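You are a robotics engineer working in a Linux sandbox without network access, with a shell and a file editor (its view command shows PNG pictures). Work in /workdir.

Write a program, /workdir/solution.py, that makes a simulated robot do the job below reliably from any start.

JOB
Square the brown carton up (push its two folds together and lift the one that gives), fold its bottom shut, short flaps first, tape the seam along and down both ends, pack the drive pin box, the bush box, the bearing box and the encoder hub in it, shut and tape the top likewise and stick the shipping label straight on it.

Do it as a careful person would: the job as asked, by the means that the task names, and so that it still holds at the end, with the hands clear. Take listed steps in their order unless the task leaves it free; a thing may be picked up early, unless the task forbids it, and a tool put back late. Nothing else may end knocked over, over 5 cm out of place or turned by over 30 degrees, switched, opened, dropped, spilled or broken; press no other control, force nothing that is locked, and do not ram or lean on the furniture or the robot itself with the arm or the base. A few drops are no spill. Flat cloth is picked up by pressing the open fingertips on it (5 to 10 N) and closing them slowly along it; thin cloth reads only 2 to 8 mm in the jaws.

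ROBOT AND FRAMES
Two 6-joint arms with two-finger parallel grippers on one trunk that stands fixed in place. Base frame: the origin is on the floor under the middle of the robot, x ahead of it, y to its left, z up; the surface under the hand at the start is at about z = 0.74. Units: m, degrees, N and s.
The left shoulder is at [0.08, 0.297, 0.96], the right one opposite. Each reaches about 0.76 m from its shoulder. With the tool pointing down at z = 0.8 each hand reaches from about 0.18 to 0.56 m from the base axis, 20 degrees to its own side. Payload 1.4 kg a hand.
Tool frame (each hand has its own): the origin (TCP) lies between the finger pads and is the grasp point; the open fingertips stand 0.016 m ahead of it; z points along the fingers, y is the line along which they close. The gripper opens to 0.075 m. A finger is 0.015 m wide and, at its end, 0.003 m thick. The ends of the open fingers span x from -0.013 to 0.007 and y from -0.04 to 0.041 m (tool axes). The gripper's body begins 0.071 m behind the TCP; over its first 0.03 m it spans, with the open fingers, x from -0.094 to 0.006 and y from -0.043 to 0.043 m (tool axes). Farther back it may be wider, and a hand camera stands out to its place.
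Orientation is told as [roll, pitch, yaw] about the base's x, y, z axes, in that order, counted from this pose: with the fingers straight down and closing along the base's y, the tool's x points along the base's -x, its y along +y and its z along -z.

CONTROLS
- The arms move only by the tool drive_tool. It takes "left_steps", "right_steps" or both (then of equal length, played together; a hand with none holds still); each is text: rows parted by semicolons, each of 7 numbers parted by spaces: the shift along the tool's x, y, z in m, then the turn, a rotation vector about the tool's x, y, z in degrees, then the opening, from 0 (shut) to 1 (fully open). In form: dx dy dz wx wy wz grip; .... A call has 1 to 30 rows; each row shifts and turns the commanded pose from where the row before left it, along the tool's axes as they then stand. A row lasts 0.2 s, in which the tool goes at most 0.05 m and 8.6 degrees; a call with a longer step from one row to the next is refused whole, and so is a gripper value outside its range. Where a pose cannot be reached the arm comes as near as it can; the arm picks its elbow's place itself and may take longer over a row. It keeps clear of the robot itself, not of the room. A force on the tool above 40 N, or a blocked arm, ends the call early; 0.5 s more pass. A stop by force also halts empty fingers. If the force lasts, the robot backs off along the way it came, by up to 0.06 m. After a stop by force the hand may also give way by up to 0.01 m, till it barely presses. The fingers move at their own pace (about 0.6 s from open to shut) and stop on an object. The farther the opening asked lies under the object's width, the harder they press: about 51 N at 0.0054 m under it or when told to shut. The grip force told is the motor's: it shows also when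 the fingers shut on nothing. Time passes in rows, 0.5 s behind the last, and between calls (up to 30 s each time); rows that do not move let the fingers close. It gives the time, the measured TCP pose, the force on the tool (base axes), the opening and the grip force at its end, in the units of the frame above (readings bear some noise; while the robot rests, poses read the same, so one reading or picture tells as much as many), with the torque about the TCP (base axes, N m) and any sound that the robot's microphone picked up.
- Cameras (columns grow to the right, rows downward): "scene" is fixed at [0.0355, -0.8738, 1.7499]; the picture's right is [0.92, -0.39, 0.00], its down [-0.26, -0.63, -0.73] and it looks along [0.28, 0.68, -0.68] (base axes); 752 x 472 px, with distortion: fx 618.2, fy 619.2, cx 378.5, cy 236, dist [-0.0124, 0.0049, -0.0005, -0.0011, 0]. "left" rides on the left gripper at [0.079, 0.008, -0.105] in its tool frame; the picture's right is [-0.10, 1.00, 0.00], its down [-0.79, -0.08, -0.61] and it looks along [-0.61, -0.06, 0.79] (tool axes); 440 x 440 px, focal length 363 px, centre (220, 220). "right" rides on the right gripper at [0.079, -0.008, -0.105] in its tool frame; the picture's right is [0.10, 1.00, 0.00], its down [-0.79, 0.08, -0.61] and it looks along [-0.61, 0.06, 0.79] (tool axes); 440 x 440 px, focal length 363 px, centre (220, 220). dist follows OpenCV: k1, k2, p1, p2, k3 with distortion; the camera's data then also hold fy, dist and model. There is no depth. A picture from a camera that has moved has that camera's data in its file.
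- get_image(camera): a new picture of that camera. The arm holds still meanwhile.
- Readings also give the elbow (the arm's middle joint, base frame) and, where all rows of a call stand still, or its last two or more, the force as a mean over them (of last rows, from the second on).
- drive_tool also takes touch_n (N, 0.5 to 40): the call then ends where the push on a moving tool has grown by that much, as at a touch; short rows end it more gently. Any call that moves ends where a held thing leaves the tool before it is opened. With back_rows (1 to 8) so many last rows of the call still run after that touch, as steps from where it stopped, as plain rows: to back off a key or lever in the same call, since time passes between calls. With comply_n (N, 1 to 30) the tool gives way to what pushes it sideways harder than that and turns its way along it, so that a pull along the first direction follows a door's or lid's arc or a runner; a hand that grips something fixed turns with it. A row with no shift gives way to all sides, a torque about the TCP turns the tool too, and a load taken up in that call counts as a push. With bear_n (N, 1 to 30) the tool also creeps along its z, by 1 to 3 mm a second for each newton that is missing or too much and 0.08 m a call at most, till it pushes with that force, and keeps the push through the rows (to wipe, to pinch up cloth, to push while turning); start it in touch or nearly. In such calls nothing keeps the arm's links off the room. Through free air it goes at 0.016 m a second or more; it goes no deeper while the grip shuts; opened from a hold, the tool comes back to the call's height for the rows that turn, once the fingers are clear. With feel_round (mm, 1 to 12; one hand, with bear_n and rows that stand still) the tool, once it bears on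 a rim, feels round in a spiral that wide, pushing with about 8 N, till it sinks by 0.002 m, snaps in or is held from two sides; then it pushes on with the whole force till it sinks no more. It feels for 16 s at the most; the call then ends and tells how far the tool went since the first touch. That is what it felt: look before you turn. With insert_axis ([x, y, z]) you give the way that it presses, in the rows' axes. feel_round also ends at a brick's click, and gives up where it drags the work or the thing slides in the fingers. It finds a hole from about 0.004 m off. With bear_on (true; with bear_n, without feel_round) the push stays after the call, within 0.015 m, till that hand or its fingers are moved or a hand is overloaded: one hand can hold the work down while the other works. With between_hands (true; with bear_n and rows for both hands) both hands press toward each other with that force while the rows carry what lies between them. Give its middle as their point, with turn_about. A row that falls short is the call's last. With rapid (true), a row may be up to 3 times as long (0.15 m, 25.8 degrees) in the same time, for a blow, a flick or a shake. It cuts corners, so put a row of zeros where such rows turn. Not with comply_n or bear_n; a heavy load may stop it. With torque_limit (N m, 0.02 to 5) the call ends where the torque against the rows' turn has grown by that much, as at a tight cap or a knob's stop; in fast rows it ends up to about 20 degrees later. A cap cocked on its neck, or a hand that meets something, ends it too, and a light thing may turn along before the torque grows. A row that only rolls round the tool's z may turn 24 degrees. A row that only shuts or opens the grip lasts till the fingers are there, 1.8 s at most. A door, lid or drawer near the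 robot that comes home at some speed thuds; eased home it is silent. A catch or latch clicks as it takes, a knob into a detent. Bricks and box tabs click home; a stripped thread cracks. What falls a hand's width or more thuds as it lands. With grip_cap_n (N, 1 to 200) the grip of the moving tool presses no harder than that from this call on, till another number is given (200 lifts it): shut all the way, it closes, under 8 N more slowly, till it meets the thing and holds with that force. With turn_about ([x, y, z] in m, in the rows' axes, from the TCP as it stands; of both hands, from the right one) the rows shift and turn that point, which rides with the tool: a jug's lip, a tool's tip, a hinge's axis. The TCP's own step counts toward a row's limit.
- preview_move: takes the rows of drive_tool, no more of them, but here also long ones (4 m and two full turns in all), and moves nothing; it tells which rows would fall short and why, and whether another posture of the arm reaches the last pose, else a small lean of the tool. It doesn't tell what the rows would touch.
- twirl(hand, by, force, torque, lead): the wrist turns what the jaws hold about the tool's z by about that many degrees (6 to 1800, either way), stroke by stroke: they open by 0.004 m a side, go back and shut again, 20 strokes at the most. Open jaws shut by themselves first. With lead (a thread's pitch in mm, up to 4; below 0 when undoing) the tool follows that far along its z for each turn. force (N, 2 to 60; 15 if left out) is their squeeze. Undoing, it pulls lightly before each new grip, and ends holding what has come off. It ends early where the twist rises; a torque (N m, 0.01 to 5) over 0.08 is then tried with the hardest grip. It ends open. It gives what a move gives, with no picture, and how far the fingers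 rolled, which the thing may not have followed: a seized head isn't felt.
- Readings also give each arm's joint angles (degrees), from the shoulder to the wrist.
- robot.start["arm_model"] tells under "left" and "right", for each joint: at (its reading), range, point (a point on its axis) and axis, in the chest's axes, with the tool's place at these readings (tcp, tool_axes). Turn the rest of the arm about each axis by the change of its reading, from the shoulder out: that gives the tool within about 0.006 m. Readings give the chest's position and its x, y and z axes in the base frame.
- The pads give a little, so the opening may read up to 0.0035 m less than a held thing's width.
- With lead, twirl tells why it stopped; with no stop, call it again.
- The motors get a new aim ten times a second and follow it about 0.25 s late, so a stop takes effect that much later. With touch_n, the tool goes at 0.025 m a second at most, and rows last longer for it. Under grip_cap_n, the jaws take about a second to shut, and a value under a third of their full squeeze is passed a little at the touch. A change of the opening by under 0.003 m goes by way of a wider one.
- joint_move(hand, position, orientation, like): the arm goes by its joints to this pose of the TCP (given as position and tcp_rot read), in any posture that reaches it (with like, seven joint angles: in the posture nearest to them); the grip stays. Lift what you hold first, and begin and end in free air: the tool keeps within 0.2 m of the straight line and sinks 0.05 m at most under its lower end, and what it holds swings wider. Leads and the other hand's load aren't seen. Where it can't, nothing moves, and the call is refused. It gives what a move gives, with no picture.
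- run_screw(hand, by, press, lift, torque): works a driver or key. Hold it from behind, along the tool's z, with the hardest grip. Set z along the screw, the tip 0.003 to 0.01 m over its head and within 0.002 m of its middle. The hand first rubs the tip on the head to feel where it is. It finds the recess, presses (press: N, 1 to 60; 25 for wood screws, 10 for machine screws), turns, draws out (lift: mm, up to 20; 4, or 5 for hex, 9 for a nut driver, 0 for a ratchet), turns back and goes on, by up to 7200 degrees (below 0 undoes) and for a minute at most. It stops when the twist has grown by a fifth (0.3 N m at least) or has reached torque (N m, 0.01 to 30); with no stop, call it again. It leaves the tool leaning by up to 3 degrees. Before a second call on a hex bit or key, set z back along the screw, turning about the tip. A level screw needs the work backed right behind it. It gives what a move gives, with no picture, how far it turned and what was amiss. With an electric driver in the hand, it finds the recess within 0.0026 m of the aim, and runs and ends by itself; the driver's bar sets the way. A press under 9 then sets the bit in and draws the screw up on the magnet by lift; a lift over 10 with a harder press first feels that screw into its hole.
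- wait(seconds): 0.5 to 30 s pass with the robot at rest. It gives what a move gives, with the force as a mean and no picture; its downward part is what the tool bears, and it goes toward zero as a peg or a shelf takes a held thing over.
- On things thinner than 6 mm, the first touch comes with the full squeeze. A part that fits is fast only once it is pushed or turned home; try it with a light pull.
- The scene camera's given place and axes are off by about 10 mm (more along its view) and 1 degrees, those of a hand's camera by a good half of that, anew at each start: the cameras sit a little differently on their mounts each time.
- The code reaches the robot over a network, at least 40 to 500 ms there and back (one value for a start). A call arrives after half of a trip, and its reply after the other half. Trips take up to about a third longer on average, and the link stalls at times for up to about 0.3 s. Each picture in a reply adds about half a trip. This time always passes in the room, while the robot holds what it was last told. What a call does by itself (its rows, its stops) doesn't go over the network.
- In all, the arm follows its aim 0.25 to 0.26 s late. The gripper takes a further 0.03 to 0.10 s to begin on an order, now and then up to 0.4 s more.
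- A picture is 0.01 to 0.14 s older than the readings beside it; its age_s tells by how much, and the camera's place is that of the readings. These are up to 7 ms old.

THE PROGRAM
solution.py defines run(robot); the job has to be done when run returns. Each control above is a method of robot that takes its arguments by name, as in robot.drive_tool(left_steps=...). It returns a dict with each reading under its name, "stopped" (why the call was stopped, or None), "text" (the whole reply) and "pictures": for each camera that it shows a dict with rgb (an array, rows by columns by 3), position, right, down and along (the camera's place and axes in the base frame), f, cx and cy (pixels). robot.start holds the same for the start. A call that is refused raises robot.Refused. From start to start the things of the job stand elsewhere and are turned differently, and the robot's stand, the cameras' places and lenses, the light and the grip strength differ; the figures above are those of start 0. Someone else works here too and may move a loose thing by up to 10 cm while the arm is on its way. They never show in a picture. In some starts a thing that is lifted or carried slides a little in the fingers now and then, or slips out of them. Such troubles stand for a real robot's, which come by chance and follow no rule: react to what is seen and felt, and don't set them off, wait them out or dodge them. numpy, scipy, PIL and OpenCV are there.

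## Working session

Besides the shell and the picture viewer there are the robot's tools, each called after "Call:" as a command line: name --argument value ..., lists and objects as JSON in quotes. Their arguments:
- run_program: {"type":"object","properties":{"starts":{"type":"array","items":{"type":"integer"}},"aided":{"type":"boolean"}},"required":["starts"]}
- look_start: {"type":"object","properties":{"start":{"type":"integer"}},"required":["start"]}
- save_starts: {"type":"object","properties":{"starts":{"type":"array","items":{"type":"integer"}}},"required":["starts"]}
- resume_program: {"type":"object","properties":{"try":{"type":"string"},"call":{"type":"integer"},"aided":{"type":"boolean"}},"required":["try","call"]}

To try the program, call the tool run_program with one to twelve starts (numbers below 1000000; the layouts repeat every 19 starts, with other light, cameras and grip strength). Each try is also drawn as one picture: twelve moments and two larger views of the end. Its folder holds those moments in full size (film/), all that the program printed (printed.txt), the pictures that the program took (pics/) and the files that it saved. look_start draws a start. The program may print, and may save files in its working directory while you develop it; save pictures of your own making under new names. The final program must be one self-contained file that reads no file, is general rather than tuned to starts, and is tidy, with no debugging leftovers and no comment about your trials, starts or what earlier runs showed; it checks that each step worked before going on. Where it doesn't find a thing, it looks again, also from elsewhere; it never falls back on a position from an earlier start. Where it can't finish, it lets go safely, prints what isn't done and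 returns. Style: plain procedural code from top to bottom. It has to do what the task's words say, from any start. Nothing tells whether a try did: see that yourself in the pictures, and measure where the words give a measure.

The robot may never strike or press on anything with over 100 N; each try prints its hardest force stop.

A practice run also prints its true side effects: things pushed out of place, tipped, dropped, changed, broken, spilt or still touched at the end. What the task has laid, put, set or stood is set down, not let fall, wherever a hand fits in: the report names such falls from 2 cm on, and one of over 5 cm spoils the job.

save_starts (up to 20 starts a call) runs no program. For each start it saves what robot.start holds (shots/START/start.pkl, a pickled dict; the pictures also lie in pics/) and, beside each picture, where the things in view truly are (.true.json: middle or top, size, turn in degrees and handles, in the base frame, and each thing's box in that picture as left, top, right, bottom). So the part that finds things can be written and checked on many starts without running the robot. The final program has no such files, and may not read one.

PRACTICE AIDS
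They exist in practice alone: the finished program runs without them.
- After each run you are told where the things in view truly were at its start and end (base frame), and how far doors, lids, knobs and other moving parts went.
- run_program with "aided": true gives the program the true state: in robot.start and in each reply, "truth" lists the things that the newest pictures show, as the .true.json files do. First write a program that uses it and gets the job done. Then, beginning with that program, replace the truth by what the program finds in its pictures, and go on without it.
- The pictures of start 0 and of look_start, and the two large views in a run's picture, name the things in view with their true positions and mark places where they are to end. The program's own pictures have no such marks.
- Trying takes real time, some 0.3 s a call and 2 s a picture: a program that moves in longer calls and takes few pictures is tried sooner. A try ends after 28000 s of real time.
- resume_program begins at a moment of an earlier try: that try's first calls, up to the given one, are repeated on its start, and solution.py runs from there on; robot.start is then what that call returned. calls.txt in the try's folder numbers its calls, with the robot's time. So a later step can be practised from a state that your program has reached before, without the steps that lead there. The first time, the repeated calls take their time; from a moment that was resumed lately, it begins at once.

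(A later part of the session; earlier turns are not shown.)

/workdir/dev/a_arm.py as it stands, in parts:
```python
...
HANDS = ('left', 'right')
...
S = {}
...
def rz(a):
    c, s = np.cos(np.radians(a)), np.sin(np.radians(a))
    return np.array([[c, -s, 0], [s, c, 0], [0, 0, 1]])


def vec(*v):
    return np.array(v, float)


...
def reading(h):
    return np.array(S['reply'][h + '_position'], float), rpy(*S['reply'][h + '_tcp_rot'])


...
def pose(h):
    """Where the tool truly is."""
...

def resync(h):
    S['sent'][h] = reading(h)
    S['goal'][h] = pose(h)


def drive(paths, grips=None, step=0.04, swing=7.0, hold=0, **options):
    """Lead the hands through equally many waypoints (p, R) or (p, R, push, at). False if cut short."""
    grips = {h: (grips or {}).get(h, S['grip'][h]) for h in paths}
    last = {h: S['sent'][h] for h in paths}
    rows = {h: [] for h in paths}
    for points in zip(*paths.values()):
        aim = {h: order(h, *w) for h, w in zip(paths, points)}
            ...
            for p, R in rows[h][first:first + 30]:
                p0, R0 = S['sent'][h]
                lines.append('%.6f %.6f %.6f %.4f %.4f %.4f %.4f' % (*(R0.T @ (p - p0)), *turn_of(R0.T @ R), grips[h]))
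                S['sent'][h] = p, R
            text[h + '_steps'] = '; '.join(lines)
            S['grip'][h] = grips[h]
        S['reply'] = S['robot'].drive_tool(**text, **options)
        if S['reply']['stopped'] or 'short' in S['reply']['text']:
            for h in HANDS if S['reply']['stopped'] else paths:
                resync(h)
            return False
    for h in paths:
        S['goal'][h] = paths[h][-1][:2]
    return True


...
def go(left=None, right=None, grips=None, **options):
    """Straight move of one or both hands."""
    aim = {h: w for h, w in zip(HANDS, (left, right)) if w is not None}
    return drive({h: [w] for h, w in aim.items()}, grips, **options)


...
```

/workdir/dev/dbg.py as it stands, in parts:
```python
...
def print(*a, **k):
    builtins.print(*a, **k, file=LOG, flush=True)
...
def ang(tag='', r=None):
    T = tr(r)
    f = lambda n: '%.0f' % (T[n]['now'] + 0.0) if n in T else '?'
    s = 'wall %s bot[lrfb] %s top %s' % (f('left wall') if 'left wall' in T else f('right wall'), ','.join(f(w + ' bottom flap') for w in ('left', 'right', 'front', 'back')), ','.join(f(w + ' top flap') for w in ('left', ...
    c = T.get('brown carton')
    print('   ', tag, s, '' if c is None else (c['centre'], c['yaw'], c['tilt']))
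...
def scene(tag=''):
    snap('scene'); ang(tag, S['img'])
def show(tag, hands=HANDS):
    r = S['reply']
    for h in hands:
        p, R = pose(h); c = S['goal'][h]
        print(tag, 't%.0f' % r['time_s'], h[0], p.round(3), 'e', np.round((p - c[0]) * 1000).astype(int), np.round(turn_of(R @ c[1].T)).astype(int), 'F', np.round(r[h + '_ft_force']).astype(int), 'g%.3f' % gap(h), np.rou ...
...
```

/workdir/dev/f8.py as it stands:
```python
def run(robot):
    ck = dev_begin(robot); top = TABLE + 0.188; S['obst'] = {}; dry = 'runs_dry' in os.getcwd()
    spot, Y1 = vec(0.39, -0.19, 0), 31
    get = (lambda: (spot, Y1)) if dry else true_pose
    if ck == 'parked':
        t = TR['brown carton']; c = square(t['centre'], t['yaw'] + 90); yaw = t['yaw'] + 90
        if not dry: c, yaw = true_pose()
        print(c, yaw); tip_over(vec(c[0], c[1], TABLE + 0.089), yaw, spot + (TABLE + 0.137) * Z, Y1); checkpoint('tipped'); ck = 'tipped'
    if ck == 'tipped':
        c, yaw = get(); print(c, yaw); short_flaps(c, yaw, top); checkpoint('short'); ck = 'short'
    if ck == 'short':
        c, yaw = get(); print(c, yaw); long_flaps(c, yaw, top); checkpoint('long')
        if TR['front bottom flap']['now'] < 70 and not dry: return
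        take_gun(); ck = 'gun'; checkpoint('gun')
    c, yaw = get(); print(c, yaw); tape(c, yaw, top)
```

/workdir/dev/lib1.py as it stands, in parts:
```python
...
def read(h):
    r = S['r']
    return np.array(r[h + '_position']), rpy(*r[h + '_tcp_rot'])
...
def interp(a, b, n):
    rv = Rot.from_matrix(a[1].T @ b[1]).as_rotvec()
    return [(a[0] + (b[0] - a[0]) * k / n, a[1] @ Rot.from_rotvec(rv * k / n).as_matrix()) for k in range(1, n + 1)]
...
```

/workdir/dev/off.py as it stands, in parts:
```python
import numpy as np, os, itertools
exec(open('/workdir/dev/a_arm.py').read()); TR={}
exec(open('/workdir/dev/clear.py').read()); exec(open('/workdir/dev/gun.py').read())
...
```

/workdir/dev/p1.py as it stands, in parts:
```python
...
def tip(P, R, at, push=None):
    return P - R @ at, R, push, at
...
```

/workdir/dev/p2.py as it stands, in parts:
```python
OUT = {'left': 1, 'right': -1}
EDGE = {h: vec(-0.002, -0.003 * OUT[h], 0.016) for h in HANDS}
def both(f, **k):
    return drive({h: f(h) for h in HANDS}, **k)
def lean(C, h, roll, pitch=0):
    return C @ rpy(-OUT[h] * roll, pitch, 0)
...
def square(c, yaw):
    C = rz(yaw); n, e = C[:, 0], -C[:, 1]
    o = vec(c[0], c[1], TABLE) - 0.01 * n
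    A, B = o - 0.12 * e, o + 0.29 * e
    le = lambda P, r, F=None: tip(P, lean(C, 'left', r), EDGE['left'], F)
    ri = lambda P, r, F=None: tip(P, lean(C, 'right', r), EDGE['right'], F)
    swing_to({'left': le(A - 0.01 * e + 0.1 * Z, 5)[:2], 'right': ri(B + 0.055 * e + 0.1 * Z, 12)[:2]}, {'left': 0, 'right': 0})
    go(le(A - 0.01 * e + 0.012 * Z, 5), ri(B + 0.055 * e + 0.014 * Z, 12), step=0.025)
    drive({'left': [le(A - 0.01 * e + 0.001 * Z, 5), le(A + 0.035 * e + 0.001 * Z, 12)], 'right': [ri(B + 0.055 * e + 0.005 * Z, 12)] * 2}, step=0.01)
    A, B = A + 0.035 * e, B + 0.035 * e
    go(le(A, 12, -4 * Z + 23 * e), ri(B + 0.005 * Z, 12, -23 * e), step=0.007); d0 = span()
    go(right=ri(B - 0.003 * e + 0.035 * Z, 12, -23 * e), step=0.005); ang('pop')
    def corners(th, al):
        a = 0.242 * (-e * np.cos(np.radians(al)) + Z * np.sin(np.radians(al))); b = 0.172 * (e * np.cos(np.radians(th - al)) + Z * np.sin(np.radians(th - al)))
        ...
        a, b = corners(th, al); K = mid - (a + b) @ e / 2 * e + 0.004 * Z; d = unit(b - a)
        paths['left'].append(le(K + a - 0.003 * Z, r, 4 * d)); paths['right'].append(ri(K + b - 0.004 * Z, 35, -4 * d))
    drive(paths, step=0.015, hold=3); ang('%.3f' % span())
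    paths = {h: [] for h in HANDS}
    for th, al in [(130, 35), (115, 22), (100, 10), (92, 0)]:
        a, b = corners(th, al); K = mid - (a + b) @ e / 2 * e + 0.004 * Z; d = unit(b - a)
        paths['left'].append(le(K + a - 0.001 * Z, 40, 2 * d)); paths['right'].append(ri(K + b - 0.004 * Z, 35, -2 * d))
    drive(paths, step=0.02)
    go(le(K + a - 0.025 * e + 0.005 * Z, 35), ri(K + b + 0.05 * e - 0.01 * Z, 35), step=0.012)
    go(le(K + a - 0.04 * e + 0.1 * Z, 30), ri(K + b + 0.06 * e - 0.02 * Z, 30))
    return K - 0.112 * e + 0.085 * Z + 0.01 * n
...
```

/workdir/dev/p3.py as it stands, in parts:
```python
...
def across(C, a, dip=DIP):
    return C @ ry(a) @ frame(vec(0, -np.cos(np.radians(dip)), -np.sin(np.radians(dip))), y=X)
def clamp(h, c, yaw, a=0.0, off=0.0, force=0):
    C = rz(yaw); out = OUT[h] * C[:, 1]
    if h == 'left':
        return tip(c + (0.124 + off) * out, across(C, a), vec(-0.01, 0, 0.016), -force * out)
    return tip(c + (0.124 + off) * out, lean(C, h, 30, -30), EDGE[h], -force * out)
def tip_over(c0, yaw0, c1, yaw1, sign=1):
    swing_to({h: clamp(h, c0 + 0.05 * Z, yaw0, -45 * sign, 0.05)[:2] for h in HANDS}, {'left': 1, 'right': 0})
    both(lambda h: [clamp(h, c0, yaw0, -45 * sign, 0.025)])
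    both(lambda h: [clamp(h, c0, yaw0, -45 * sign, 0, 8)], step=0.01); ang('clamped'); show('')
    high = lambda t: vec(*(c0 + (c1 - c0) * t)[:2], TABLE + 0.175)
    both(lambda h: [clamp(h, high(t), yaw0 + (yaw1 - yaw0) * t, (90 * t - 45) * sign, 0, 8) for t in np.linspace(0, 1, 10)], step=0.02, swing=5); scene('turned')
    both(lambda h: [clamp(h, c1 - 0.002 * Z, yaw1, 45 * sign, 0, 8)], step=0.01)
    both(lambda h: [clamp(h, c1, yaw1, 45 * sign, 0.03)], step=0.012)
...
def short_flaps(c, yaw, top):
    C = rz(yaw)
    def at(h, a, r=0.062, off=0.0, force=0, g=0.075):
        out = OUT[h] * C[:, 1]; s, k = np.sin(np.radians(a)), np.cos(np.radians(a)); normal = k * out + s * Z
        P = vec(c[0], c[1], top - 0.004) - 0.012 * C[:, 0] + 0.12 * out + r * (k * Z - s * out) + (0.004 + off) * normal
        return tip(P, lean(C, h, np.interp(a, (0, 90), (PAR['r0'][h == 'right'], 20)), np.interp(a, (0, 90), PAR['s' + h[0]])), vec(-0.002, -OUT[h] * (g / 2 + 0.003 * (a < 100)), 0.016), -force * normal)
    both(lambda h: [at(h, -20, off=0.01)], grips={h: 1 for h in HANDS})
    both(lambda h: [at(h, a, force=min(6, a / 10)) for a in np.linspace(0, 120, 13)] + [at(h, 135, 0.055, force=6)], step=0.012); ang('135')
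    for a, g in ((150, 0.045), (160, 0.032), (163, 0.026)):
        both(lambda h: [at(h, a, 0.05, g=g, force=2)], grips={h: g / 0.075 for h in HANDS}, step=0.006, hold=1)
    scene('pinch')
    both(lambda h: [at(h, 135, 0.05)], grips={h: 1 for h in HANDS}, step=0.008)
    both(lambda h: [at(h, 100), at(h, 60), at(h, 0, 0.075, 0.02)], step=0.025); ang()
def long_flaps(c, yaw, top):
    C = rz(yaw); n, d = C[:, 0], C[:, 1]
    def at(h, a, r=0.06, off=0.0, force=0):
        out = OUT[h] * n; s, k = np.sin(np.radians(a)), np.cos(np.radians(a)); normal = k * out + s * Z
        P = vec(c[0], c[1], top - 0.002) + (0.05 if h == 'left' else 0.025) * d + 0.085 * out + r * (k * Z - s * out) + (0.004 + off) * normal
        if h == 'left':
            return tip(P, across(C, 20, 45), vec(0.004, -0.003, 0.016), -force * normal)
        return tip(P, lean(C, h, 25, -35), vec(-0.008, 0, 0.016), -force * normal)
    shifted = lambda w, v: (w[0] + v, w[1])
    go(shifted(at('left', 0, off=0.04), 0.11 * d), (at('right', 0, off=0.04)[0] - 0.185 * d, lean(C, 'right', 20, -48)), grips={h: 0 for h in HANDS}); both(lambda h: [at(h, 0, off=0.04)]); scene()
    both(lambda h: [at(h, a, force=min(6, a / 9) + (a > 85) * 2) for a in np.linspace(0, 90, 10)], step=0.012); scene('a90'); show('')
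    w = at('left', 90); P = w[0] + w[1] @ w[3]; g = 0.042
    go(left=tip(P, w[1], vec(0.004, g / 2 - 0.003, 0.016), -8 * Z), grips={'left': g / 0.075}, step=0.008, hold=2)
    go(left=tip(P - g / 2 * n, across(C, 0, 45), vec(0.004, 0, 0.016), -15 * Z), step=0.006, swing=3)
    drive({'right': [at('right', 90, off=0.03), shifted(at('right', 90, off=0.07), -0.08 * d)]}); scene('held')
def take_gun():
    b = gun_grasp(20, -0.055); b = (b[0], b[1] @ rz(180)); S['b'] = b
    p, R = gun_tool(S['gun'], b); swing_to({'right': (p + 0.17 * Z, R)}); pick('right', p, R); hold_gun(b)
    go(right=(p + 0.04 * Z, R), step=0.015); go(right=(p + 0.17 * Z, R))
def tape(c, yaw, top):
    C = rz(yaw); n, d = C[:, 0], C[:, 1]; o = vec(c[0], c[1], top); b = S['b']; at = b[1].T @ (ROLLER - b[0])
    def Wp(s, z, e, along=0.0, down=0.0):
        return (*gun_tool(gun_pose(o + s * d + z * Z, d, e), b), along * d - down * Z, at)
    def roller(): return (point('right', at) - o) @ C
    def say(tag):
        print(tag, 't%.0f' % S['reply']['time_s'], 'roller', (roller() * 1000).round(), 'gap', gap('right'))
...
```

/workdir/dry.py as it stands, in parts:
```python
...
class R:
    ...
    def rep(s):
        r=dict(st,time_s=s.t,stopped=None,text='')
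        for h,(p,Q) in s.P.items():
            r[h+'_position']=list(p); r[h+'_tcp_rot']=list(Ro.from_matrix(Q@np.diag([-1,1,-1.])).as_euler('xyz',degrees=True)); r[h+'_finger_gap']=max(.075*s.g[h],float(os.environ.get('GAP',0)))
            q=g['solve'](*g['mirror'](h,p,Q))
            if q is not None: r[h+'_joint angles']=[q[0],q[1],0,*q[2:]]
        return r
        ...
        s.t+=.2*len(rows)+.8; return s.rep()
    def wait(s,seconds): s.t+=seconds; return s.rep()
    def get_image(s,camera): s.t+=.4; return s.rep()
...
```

View /workdir/v/a.png

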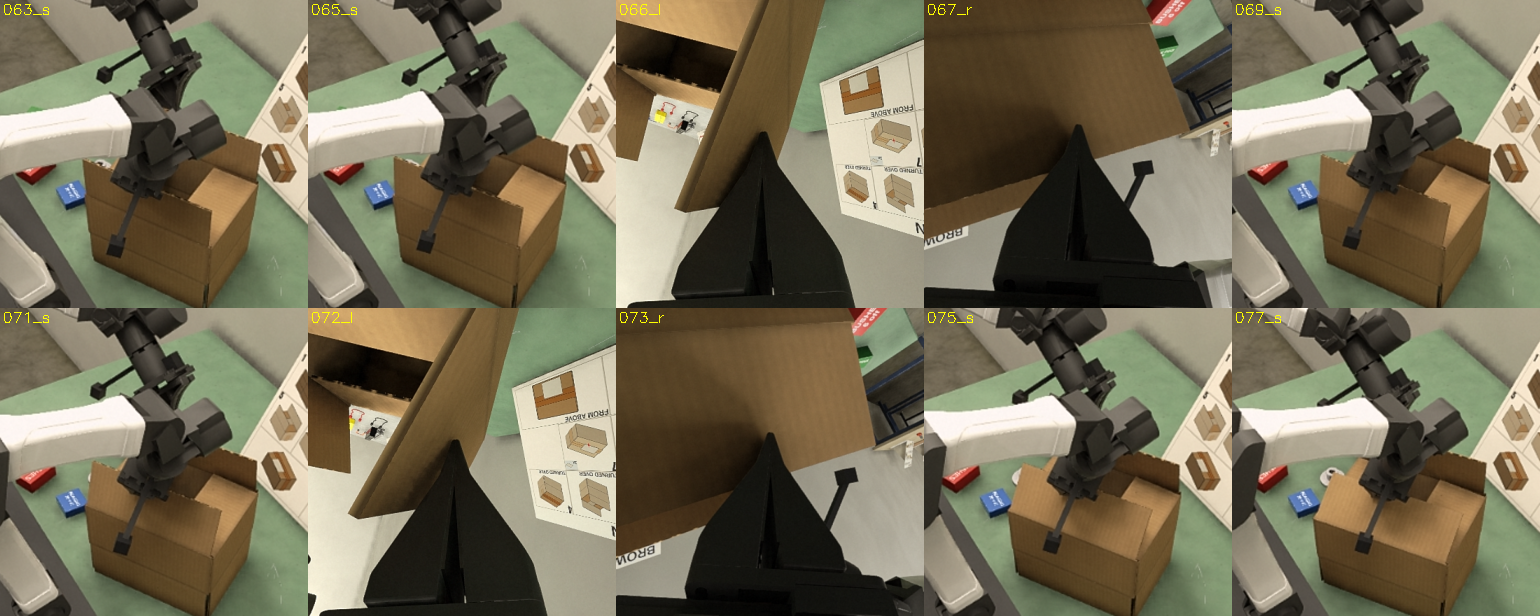

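```bash
cd /workdir
python3 - <<'E'
s=open('dev/a_arm.py').read()
s=s.replace('''def resync(h):
    S['sent'][h] = reading(h)
    S['goal'][h] = pose(h)
''','''def resync(h):
    """After a stop, give the arm an absolute command again: the pose where it stands."""
    S['sent'][h] = reading(h)
    S['goal'][h] = pose(h)
    r = S['reply']
    try:
        S['reply'] = S['robot'].joint_move(hand=h, position=list(r[h + '_position']), like=list(r[h + '_joint angles']),
                                           orientation=list(r[h + '_tcp_rot']))
    except S['robot'].Refused as e:
        print('refused', e)
''')
s=s.replace('''            for h in HANDS if S['reply']['stopped'] else paths:
''','''            print('CUT', S['reply']['stopped'], [l for l in S['reply']['text'].split('\\n') if 'short' in l])
            for h in HANDS if S['reply']['stopped'] else paths:
''')
open('dev/a_arm.py','w').write(s)
s=open('dev/p2.py').read()
s=s.replace("go(le(K + a - 0.04 * e + 0.1 * Z, 30), ri(K + b + 0.06 * e - 0.02 * Z, 30))","go(le(K + a - 0.04 * e + 0.03 * Z, 40), ri(K + b + 0.09 * e - 0.04 * Z, 42))")
s=s.replace("ri(K + b + 0.05 * e - 0.01 * Z, 35), step=0.012)","ri(K + b + 0.06 * e - 0.01 * Z, 38), step=0.012)")
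open('dev/p2.py','w').write(s)
s=open('dev/p3.py').read()
s=s.replace("lean(C, h, 30, -30), EDGE[h]","lean(C, h, 42, -30), EDGE[h]").replace("c0 + 0.05 * Z, yaw0, -45 * sign, 0.05)","c0 + 0.03 * Z, yaw0, -45 * sign, 0.06)")
i=s.index("    both(lambda h: [at(h, -20, off=0.01)]"); j=s.index("def long_flaps")
s=s[:i]+'''    def back(off, force=0):
        return tip(vec(c[0], c[1], top - 0.018) - 0.012 * C[:, 0] - (0.124 + off) * C[:, 1], lean(C, 'right', 25, -35), vec(-0.002, 0.0405, 0.016), force * C[:, 1])
    go(at('left', -20, off=0.01), back(0.025), {h: 1 for h in HANDS})
    drive({'left': [at('left', a, force=min(6, a / 4)) for a in (0, 10, 20)], 'right': [back(0, min(6, a / 4)) for a in (0, 10, 20)]}, step=0.012)
    for h in HANDS:
        angles = np.linspace(0 if h == 'right' else 30, 120, 10); paths = {h: [at(h, a, force=min(6, a / 4)) for a in angles] + [at(h, 135, 0.055, force=6)]}
        if h == 'left': paths['right'] = [back(0, 6 * max(0, np.cos(np.radians(a)))) for a in angles] + [back(0.002)]
        else: drive({h: [back(0.02), at(h, -20, off=0.01)]}, step=0.025)
        drive(paths, step=0.012); scene('135')
        for a, g in ((150, 0.045), (160, 0.032), (165, 0.023)):
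            drive({h: [at(h, a, 0.05, g=g, force=2)]}, {h: g / 0.075}, step=0.006, hold=1)
        scene('pinch'); show('')
    both(lambda h: [at(h, 135, 0.05)], grips={h: 1 for h in HANDS}, step=0.008)
    both(lambda h: [at(h, 100), at(h, 60), at(h, 0, 0.075, 0.02)], step=0.025); ang()
'''+s[j:]
i=s.index("    go(shifted(at('left', 0, off=0.04)"); j=s.index("    w = at('left', 90)")
s=s[:i]+'''    def back(off, force=0):
        return tip(vec(c[0], c[1], top - 0.018) + 0.045 * d - (0.089 + off) * n, lean(C, 'right', 20, -55), vec(-0.01, 0, 0.016), force * n)
    go(shifted(at('left', 0, off=0.04), 0.11 * d), shifted(back(0.04), 0.05 * Z - 0.205 * d), grips={h: 0 for h in HANDS}); go(at('left', 0, off=0.03), back(0.03)); scene()
    angles = np.linspace(0, 90, 10)
    drive({'left': [at('left', a, force=min(6, a / 4) + (a > 85) * 10) for a in angles], 'right': [back(0, min(6, a / 4) * np.cos(np.radians(a))) for a in angles]}, step=0.012); scene('far'); show('')
    drive({'right': [back(0.02), at('right', 0, 0.065, 0.025)]}, step=0.025)
    drive({'right': [at('right', a, np.interp(a, (45, 90), (0.065, 0.058)), force=min(6, a / 4) + (a > 85) * 2) for a in angles]}, step=0.012); scene('near'); show('')
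'''+s[j:]
s=s.replace("(0.05 if h == 'left' else 0.025) * d","(0.055 if h == 'left' else 0.025) * d")
open('dev/p3.py','w').write(s)
s=open('dry.py').read()
s=s.replace("    def wait(s","    def joint_move(s,**k): return s.rep()\n    def wait(s")
open('dry.py','w').write(s)
E
./mk.sh dev/a_arm.py dev/dbg.py dev/clear.py dev/gun.py dev/p1.py dev/p2.py dev/p3.py dev/f8.py; ./D 16 runs/022_start16/ck_parked.pkl
```

```text
dry ok t=179
MARGIN right [ 0.363 -0.41   0.917] [-32.136  39.583  77.851  86.768  59.394 -38.144]
MARGIN right [ 0.363 -0.441  0.886] [-36.753  48.917  71.282  89.571  58.484 -44.544]
MARGIN right [ 0.364 -0.441  0.884] [-36.96   48.192  72.601  88.289  57.731 -45.218]
MARGIN right [ 0.455 -0.311  0.923] [-15.748  49.052  60.789  91.939  43.496 -66.993]
MARGIN right [ 0.47  -0.337  0.885] [-18.316  58.067  53.257  92.904  44.5   -70.397]
HIT call 48 {'arms': -2}
```

```bash
cd /workdir; sed -i 's/lean(C, h, 42, -30), EDGE/lean(C, h, 40, -50), EDGE/' dev/p3.py; sed -i "s/ri = lambda P, r, F=None: tip(P, lean(C, 'right', r), EDGE/ri = lambda P, r, F=None, pitch=0: tip(P, lean(C, 'right', r, pitch), EDGE/; s/0.01 \* Z, 38), step/0.01 * Z, 38, None, -15), step/; s/0.04 \* Z, 42))/0.04 * Z, 40, None, -35))/" dev/p2.py; ./mk.sh dev/a_arm.py dev/dbg.py dev/clear.py dev/gun.py dev/p1.py dev/p2.py dev/p3.py dev/f8.py; ./D 16 runs/022_start16/ck_parked.pkl
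```

```text
dry ok t=179
HIT call 48 {'arms': -2}
```

Call:
resume_program --try "022_start16" --call 12 --aided true

```text
start 16: the program ran to its end; ended at 118 s after 53 calls; force stops 0; side effects: spares carton left bottom is still touched; spares carton front bottom is still touched; picture: runs/034_start16/film.png
truly, at the start (base frame, m): brown carton middle [0.375, -0.115, 0.742], turned -90.0 degrees; drive pin box middle [0.316, 0.285, 0.755], turned 128.0 degrees; brown carton inside top [0.33, -0.115, 0.828], turned -90.0 degrees; bush box middle [0.241, 0.154, 0.755], turned -159.0 degrees; bearing box middle [0.274, 0.041, 0.75], turned -92.0 degrees; encoder hub middle [0.36, 0.08, 0.753], turned -90.0 degrees; shipping label middle [0.49, 0.13, 0.815], turned -90.0 degrees; brown carton front bottom flap middle [0.281, -0.115, 0.742], turned to 0.0 degrees (shut 90.0, open 0.0); brown carton left bottom flap middle [0.285, -0.08, 0.749], turned to 0.0 degrees (shut 90.0, open 0.0); brown carton left wall middle [0.375, -0.08, 0.749], turned to 2.0 degrees (shut 90.0, open 0.0); brown carton back bottom flap middle [0.281, -0.285, 0.752], turned to 0.0 degrees (shut 90.0, open 0.0); brown carton back wall middle [0.375, -0.285, 0.752], turned to 178.0 degrees (shut 90.0, open 0.0); brown carton left top flap middle [0.465, -0.08, 0.749], turned to 0.0 degrees (shut 90.0, open 0.0); brown carton front top flap middle [0.469, -0.115, 0.742], turned to 0.0 degrees (shut 90.0, open 0.0); label feeder middle [0.516, 0.13, 0.777], turned -90.0 degrees; brown carton right bottom flap middle [0.285, -0.32, 0.745], turned to -0.0 degrees (shut 90.0, open 0.0)
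truly, at the end (base frame, m): brown carton middle [0.358, -0.181, 0.876], turned -39.0 degrees; drive pin box middle [0.316, 0.285, 0.755], turned 128.0 degrees; bush box middle [0.241, 0.154, 0.755], turned -159.0 degrees; bearing box middle [0.274, 0.041, 0.75], turned -92.0 degrees; encoder hub middle [0.36, 0.08, 0.753], turned -90.0 degrees; shipping label middle [0.49, 0.13, 0.815], turned -90.0 degrees; brown carton left bottom flap middle [0.348, -0.063, 0.902], turned to 122.6 degrees (shut 90.0, open 0.0); brown carton left wall middle [0.321, -0.038, 0.879], turned to 88.0 degrees (shut 90.0, open 0.0); brown carton front bottom flap middle [0.356, -0.183, 0.97], turned to -0.8 degrees (shut 90.0, open 0.0); brown carton left top flap middle [0.324, -0.037, 0.789], turned to 1.3 degrees (shut 90.0, open 0.0); brown carton back wall middle [0.473, -0.051, 0.881], turned to 92.0 degrees (shut 90.0, open 0.0); brown carton right bottom flap middle [0.476, -0.166, 0.923], turned to 93.4 degrees (shut 90.0, open 0.0); brown carton front top flap middle [0.36, -0.178, 0.783], turned to 1.1 degrees (shut 90.0, open 0.0); brown carton right wall middle [0.51, -0.193, 0.879], turned to 88.0 degrees (shut 90.0, open 0.0); brown carton right top flap middle [0.511, -0.191, 0.789], turned to -0.1 degrees (shut 90.0, open 0.0); label feeder middle [0.516, 0.13, 0.777], turned -90.0 degrees
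truly, parts that move: brown carton front bottom flap turns from 90 (shut) to 0 (open) degrees: 0 at the start, -0.9 to 5.8 on the way, -0.8 at the end; brown carton left bottom flap turns from 90 (shut) to 0 (open) degrees: 0 at the start, 0 to 162.8 on the way, 122.6 at the end; brown carton left wall turns from 90 (shut) to 0 (open) degrees: 2 at the start, 2 to 135 on the way, 88 at the end; brown carton back bottom flap turns from 90 (shut) to 0 (open) degrees: 0 at the start, -1.4 to 90.6 on the way, 47 at the end; brown carton back wall turns from 90 (shut) to 0 (open) degrees: 178 at the start, 45 to 178 on the way, 92 at the end; brown carton left top flap turns from 90 (shut) to 0 (open) degrees: 0 at the start, 0 to 1.3 on the way, 1.3 at the end; brown carton front top flap turns from 90 (shut) to 0 (open) degrees: 0 at the start, -2.1 to 1.1 on the way, 1.1 at the end; brown carton right bottom flap turns from 90 (shut) to 0 (open) degrees: -0 at the start, -0 to 162.3 on the way, 93.4 at the end
```

```bash
cd /workdir; ./L 150 | sed 's/bot.lrfb.//'; CROP=220,40,560,380 ./M 6 0.6 '4,30p' scene
```

```text
RESUME ../022_start16/ck_parked.pkl 0.04 16.2
    pop wall 10  0,0,0,0 top 0,?,?,? ([0.38, -0.15, 0.742], -90.0, 0)
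    0.403 0.402 wall 16  0,0,0,0 top 0,?,?,0 ([0.38, -0.149, 0.757], -89.0, 7)
    0.166 wall 135  0,0,0,0 top 0,?,?,0 ([0.376, -0.217, 0.825], -90.0, 44)
     wall 74  0,0,0,0 top 0,0,?,? ([0.377, -0.222, 0.742], -88.0, 0)
[ 0.378 -0.245  0.825] 2.0
    clamped wall 78  0,0,0,0 top 0,0,?,0 ([0.385, -0.233, 0.742], -87.0, 0)
 t52 l [ 0.371 -0.109  0.84 ] e [ 0 -7 10] [-2 -1 -2] F [-4 16  8] g0.075 [ 55  34 130 -55  83 -54]
 t52 r [ 0.376 -0.385  0.836] e [ 3 -3  2] [ 0 -2  0] F [  2 -12   0] g0.000 [-39  23 125  27  29 -58]
    turned wall 88  0,0,0,0 top 0,0,?,0 ([0.308, -0.236, 0.905], -59.0, 89)
CHECKPOINT tipped call 32 t 63.1
     wall 87  0,0,0,0 top 0,0,?,0 ([0.306, -0.236, 0.876], -58.0, 90)
[ 0.382 -0.194  0.876] 32.0
    135 wall 86  148,0,-1,? top 0,0,0,0 ([0.294, -0.216, 0.876], -60.0, 90)
    pinch wall 86  159,0,-1,0 top 0,0,0,? ([0.299, -0.216, 0.877], -59.0, 90)
 t78 l [ 0.297 -0.088  0.881] e [-8 12 -7] [ 3  2 -1] F [1 0 0] g0.026 [57 27 94 40 99 85]
 t78 r [ 0.462 -0.343  0.908] e [0 1 1] [0 0 0] F [-1  1 -1] g0.075 [-19  32  83  62  48 -57]
    135 wall 88  162,153,-1,? top 0,0,0,? ([0.304, -0.223, 0.878], -59.0, 90)
    pinch wall 88  163,162,-1,? top 0,0,0,? ([0.31, -0.229, 0.88], -58.0, 90)
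 t90 l [ 0.303 -0.098  0.887] e [-2  3 -1] [ 1  0 -1] F [0 0 0] g0.023 [57 27 94 37 99 85]
 t90 r [ 0.428 -0.303  0.889] e [-2  2  2] [0 1 0] F [0 3 2] g0.024 [ -9  27  94  56  61 -44]
     wall 88  106,106,-1,-1 top 0,0,?,? ([0.311, -0.232, 0.876], -58.0, 90)
CHECKPOINT short call 51 t 94.3
     wall 88  106,106,-1,-1 top 0,0,?,? ([0.311, -0.232, 0.876], -58.0, 90)
[ 0.387 -0.189  0.876] 32.0
     wall 88  106,106,-1,-1 top 0,?,0,? ([0.311, -0.232, 0.876], -58.0, 90)
    far wall 88  105,104,2,91 top 0,?,0,1 ([0.31, -0.236, 0.876], -57.0, 90)
 t104 l [ 0.381 -0.113  0.941] e [ 1  5 -1] [1 0 0] F [-1  0 19] g0.000 [45 28 88 19 68  4]
 t104 r [ 0.272 -0.212  0.911] e [-2  0  0] [0 1 0] F [-2  1 -1] g0.000 [ -6 -35 157  21  41 -32]
    near wall 88  121,95,6,89 top 1,-0,-2,? ([0.376, -0.189, 0.876], -47.0, 90)
 t110 l [ 0.373 -0.088  0.913] e [ -8  30 -29] [9 3 2] F [ 0 -2  4] g0.000 [45 29 89 25 71  4]
 t110 r [ 0.337 -0.207  0.931] e [ -4 -11  -6] [-4  1  0] F [-1  0  5] g0.000 [  3  -4 123  42  55 -30]
    held wall 88  122,93,-1,? top 1,-0,1,? ([0.358, -0.181, 0.876], -39.0, 88)
CHECKPOINT long call 65 t 118.0
```

View /workdir/v/a.png

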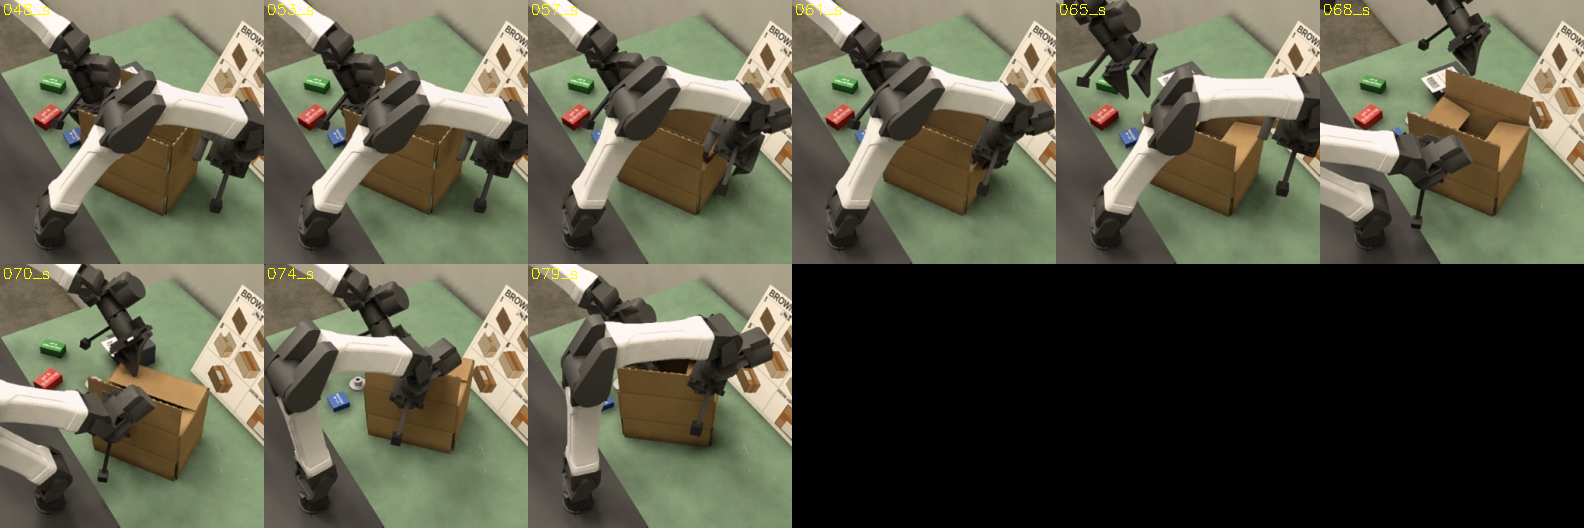

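```bash
cd /workdir
python3 - <<'E'
s=open('dev/p3.py').read()
i=s.index("def long_flaps"); j=s.index("def take_gun")
s=s[:i]+'''def long_flaps(c, yaw, top):
    C = rz(yaw); n, d = C[:, 0], C[:, 1]; o = vec(c[0], c[1], top)
    def at(h, a, off=0.0, force=0):
        out = OUT[h] * n; s, k = np.sin(np.radians(a)), np.cos(np.radians(a)); normal = k * out + s * Z
        P = o - 0.002 * Z + (0.055 if h == 'left' else 0.025) * d + 0.085 * out + np.interp(a, (45, 90), (0.068, 0.062)) * (k * Z - s * out) + (0.004 + off) * normal
        if h == 'left':
            return tip(P, across(C, 20, 45), vec(0.004, -0.0405, 0.016), -force * normal)
        return tip(P, lean(C, h, 25, -35), vec(-0.008, 0, 0.016), -force * normal)
    shifted = lambda w, v: (w[0] + v, w[1])
    def back(off, force=0):
        return tip(o - 0.018 * Z + 0.045 * d - (0.089 + off) * n, lean(C, 'right', 20, -55), vec(-0.01, 0, 0.016), force * n)
    go(shifted(at('left', 0, 0.03), 0.11 * d), shifted(back(0.04), 0.05 * Z - 0.205 * d), grips={'left': 1, 'right': 0}); go(at('left', 0, 0.025), back(0.03)); scene()
    angles = np.linspace(0, 90, 10); need = lambda a: min(8, a / 2.5)
    drive({'left': [at('left', a, 0, need(a) + (a > 85) * 8) for a in angles], 'right': [back(0, need(a) * np.cos(np.radians(a))) for a in angles]}, step=0.012); scene('far'); show('')
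    drive({'right': [back(0.02), at('right', 0, 0.025)]}, step=0.025)
    w = at('left', 90, 0, 16)
    drive({'right': [at('right', a, 0, need(a) + (a > 85) * 4) for a in angles], 'left': [(w[0], w[1], w[2] - need(a) * np.cos(np.radians(a)) * n, w[3]) for a in angles]}, step=0.012); scene('near'); show('')
    def straddle(u, z, force=0):
        return tip(o + 0.055 * d + u * n + z * Z, across(C, 0, 45), vec(0.004, 0, 0.016), -force * Z)
    go(left=straddle(0.06, 0.01, 4), step=0.008, swing=4)
    go(left=straddle(0.03, 0.008, 4), step=0.01); scene()
    go(left=straddle(0, 0.008, 2), grips={'left': 0.6}, step=0.01)
    go(left=straddle(0, 0.002, 16), step=0.006)
    drive({'right': [at('right', 90, 0.03), shifted(at('right', 90, 0.07), -0.08 * d)]}); scene('held')
'''+s[j:]
open('dev/p3.py','w').write(s)
E
./mk.sh dev/a_arm.py dev/dbg.py dev/clear.py dev/gun.py dev/p1.py dev/p2.py dev/p3.py dev/f8.py; ./D 16 runs/034_start16/ck_short.pkl
```

```text
dry ok t=106
HIT call 10 {'arms': 0}
HIT call 12 {'arms': -1}
HIT call 13 {'arms': -1}
```

Call:
resume_program --try "034_start16" --call 51 --aided true

```text
start 16: the program ran to its end; ended at 196 s after 57 calls; force stops 0; side effects: spares carton back bottom is still touched; spares gun is still touched; picture: runs/035_start16/film.png
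truly, at the start (base frame, m): brown carton middle [0.375, -0.115, 0.742], turned -90.0 degrees; drive pin box middle [0.316, 0.285, 0.755], turned 128.0 degrees; brown carton inside top [0.33, -0.115, 0.828], turned -90.0 degrees; bush box middle [0.241, 0.154, 0.755], turned -159.0 degrees; bearing box middle [0.274, 0.041, 0.75], turned -92.0 degrees; encoder hub middle [0.36, 0.08, 0.753], turned -90.0 degrees; shipping label middle [0.49, 0.13, 0.815], turned -90.0 degrees; brown carton front bottom flap middle [0.281, -0.115, 0.742], turned to 0.0 degrees (shut 90.0, open 0.0); brown carton left bottom flap middle [0.285, -0.08, 0.749], turned to 0.0 degrees (shut 90.0, open 0.0); brown carton left wall middle [0.375, -0.08, 0.749], turned to 2.0 degrees (shut 90.0, open 0.0); brown carton back bottom flap middle [0.281, -0.285, 0.752], turned to 0.0 degrees (shut 90.0, open 0.0); brown carton back wall middle [0.375, -0.285, 0.752], turned to 178.0 degrees (shut 90.0, open 0.0); brown carton left top flap middle [0.465, -0.08, 0.749], turned to 0.0 degrees (shut 90.0, open 0.0); brown carton front top flap middle [0.469, -0.115, 0.742], turned to 0.0 degrees (shut 90.0, open 0.0); label feeder middle [0.516, 0.13, 0.777], turned -90.0 degrees; brown carton right bottom flap middle [0.285, -0.32, 0.745], turned to -0.0 degrees (shut 90.0, open 0.0)
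truly, at the end (base frame, m): brown carton middle [0.318, -0.242, 0.876], turned -51.0 degrees; drive pin box middle [0.316, 0.285, 0.755], turned 128.0 degrees; brown carton inside top [0.385, -0.188, 0.921], turned -51.0 degrees; bush box middle [0.241, 0.154, 0.755], turned -159.0 degrees; bearing box middle [0.274, 0.041, 0.75], turned -92.0 degrees; encoder hub middle [0.36, 0.08, 0.753], turned -90.0 degrees; shipping label middle [0.49, 0.13, 0.815], turned -90.0 degrees; red tape gun middle [0.277, -0.034, 1.115], turned -40.0 degrees; brown carton left bottom flap middle [0.337, -0.13, 0.917], turned to 98.9 degrees (shut 90.0, open 0.0); brown carton left wall middle [0.311, -0.095, 0.876], turned to 87.7 degrees (shut 90.0, open 0.0); brown carton back bottom flap middle [0.424, -0.166, 0.927], turned to 90.3 degrees (shut 90.0, open 0.0); brown carton back wall middle [0.457, -0.139, 0.876], turned to 92.3 degrees (shut 90.0, open 0.0); brown carton front bottom flap middle [0.351, -0.215, 0.927], turned to 90.5 degrees (shut 90.0, open 0.0); brown carton left top flap middle [0.311, -0.096, 0.786], turned to 0.0 degrees (shut 90.0, open 0.0); brown carton right bottom flap middle [0.438, -0.251, 0.921], turned to 93.5 degrees (shut 90.0, open 0.0); brown carton right wall middle [0.464, -0.286, 0.876], turned to 87.7 degrees (shut 90.0, open 0.0)
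truly, parts that move: brown carton front bottom flap turns from 90 (shut) to 0 (open) degrees: 0 at the start, -0.7 to 90.6 on the way, 90.5 at the end; brown carton left bottom flap turns from 90 (shut) to 0 (open) degrees: 0 at the start, 0 to 162.8 on the way, 98.9 at the end; brown carton left wall turns from 90 (shut) to 0 (open) degrees: 2 at the start, 2 to 135 on the way, 87.7 at the end; brown carton back bottom flap turns from 90 (shut) to 0 (open) degrees: 0 at the start, -1.4 to 90.5 on the way, 90.3 at the end; brown carton back wall turns from 90 (shut) to 0 (open) degrees: 178 at the start, 45 to 178 on the way, 92.3 at the end; brown carton left top flap turns from 90 (shut) to 0 (open) degrees: 0 at the start, 0 to 0 on the way, 0 at the end; brown carton front top flap turns from 90 (shut) to 0 (open) degrees: 0 at the start, -0.2 to 4.7 on the way, 4.7 at the end; brown carton right bottom flap turns from 90 (shut) to 0 (open) degrees: -0 at the start, -0 to 162.3 on the way, 93.5 at the end
```

```bash
cd /workdir; ./L 150 | sed 's/bot.lrfb.//'; CROP=220,20,560,360 ./M 5 0.7 '2,30p' scene
```

```text
RESUME ../034_start16/ck_short.pkl 0.03 94.3
     wall 88  106,106,-1,-1 top 0,0,?,? ([0.311, -0.232, 0.876], -58.0, 90)
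[ 0.387 -0.189  0.876] 32.0
     wall 88  106,106,-1,-1 top 0,?,0,? ([0.311, -0.232, 0.876], -58.0, 90)
    far wall 88  99,98,1,90 top 0,0,-0,? ([0.316, -0.235, 0.876], -52.0, 90)
 t105 l [ 0.405 -0.094  0.928] e [-4  6 -2] [1 0 0] F [-1  3 21] g0.075 [42 31 87 20 66  1]
 t105 r [ 0.275 -0.213  0.912] e [0 0 2] [0 0 0] F [-1 -1  0] g0.000 [ -6 -35 156  21  42 -32]
    near wall 88  99,98,90,90 top 0,0,1,? ([0.319, -0.233, 0.876], -52.0, 90)
 t112 l [ 0.4   -0.097  0.926] e [-9  3 -3] [ 1  2 -1] F [-2  1 19] g0.075 [42 31 87 20 64  1]
 t112 r [ 0.346 -0.191  0.943] e [1 3 5] [ 2 -1  0] F [ 0  0 21] g0.000 [  4  -4 122  40  51 -28]
     wall 88  99,98,90,90 top 0,0,2,? ([0.318, -0.234, 0.876], -52.0, 90)
    held wall 88  103,94,91,90 top 0,?,5,? ([0.315, -0.236, 0.876], -52.0, 90)
CHECKPOINT long call 68 t 124.1
CHECKPOINT gun call 76 t 139.3
     wall 88  103,94,91,90 top 0,?,?,? ([0.314, -0.236, 0.876], -52.0, 90)
[ 0.385 -0.185  0.876] 38.0
near t149 roller [  -6. -145.  -64.] gap 0.0218
press t152 roller [  -2. -139.  -62.] gap 0.0218
  >> call 82 heard: rip
up t155 roller [   0. -137.   -4.] gap 0.0218
corner t157 roller [ -15. -133.    1.] gap 0.0218
  >> call 84 heard: rip
top t159 roller [ -2. -56.  15.] gap 0.0218
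     wall 88  103,94,91,90 top 0,?,?,? ([0.314, -0.237, 0.876], -52.0, 90)
    hold wall 88  103,94,91,90 top 0,?,?,? ([0.313, -0.237, 0.876], -52.0, 90)
 t166 l [ 0.382 -0.059  0.938] e [-4  6 -2] [2 2 1] F [-2  6 18] g0.000 [33 27 98 11 42 16]
  >> call 90 heard: rip, rip, rip, rip
far t172 roller [-6. 89. 15.] gap 0.0218
CHECKPOINT far call 91 t 173.5
  >> call 92 heard: rip
edge t175 roller [ -2. 120.  13.] gap 0.0218
over t176 roller [ -1. 127.  13.] gap 0.0218
over t177 roller [  0. 136.   7.] gap 0.0218
over t178 roller [  2. 144.   5.] gap 0.0218
below t180 roller [ -3. 145. -16.] gap 0.0218
touch t181 roller [ -4. 139. -16.] gap 0.0218
  >> call 98 heard: rip
press t183 roller [ -6. 135. -17.] gap 0.0218
  >> call 99 heard: rip
down t185 roller [ -5. 133. -53.] gap 0.0218
     wall 88  100,94,90,90 top 0,?,?,? ([0.318, -0.242, 0.876], -51.0, 90)
e50 t188 roller [ -0. 132. -49.] gap 0.0218
e58 t190 roller [  1. 134. -50.] gap 0.0218
e66 t192 roller [  7. 140. -47.] gap 0.0218
     wall 88  99,94,90,90 top 0,?,?,? ([0.318, -0.242, 0.876], -51.0, 90)
  >> call 107 heard: snap
away t196 roller [  6. 197.  42.] gap 0.0218
     wall 88  99,94,90,90 top 0,?,?,? ([0.318, -0.242, 0.876], -51.0, 90)
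```

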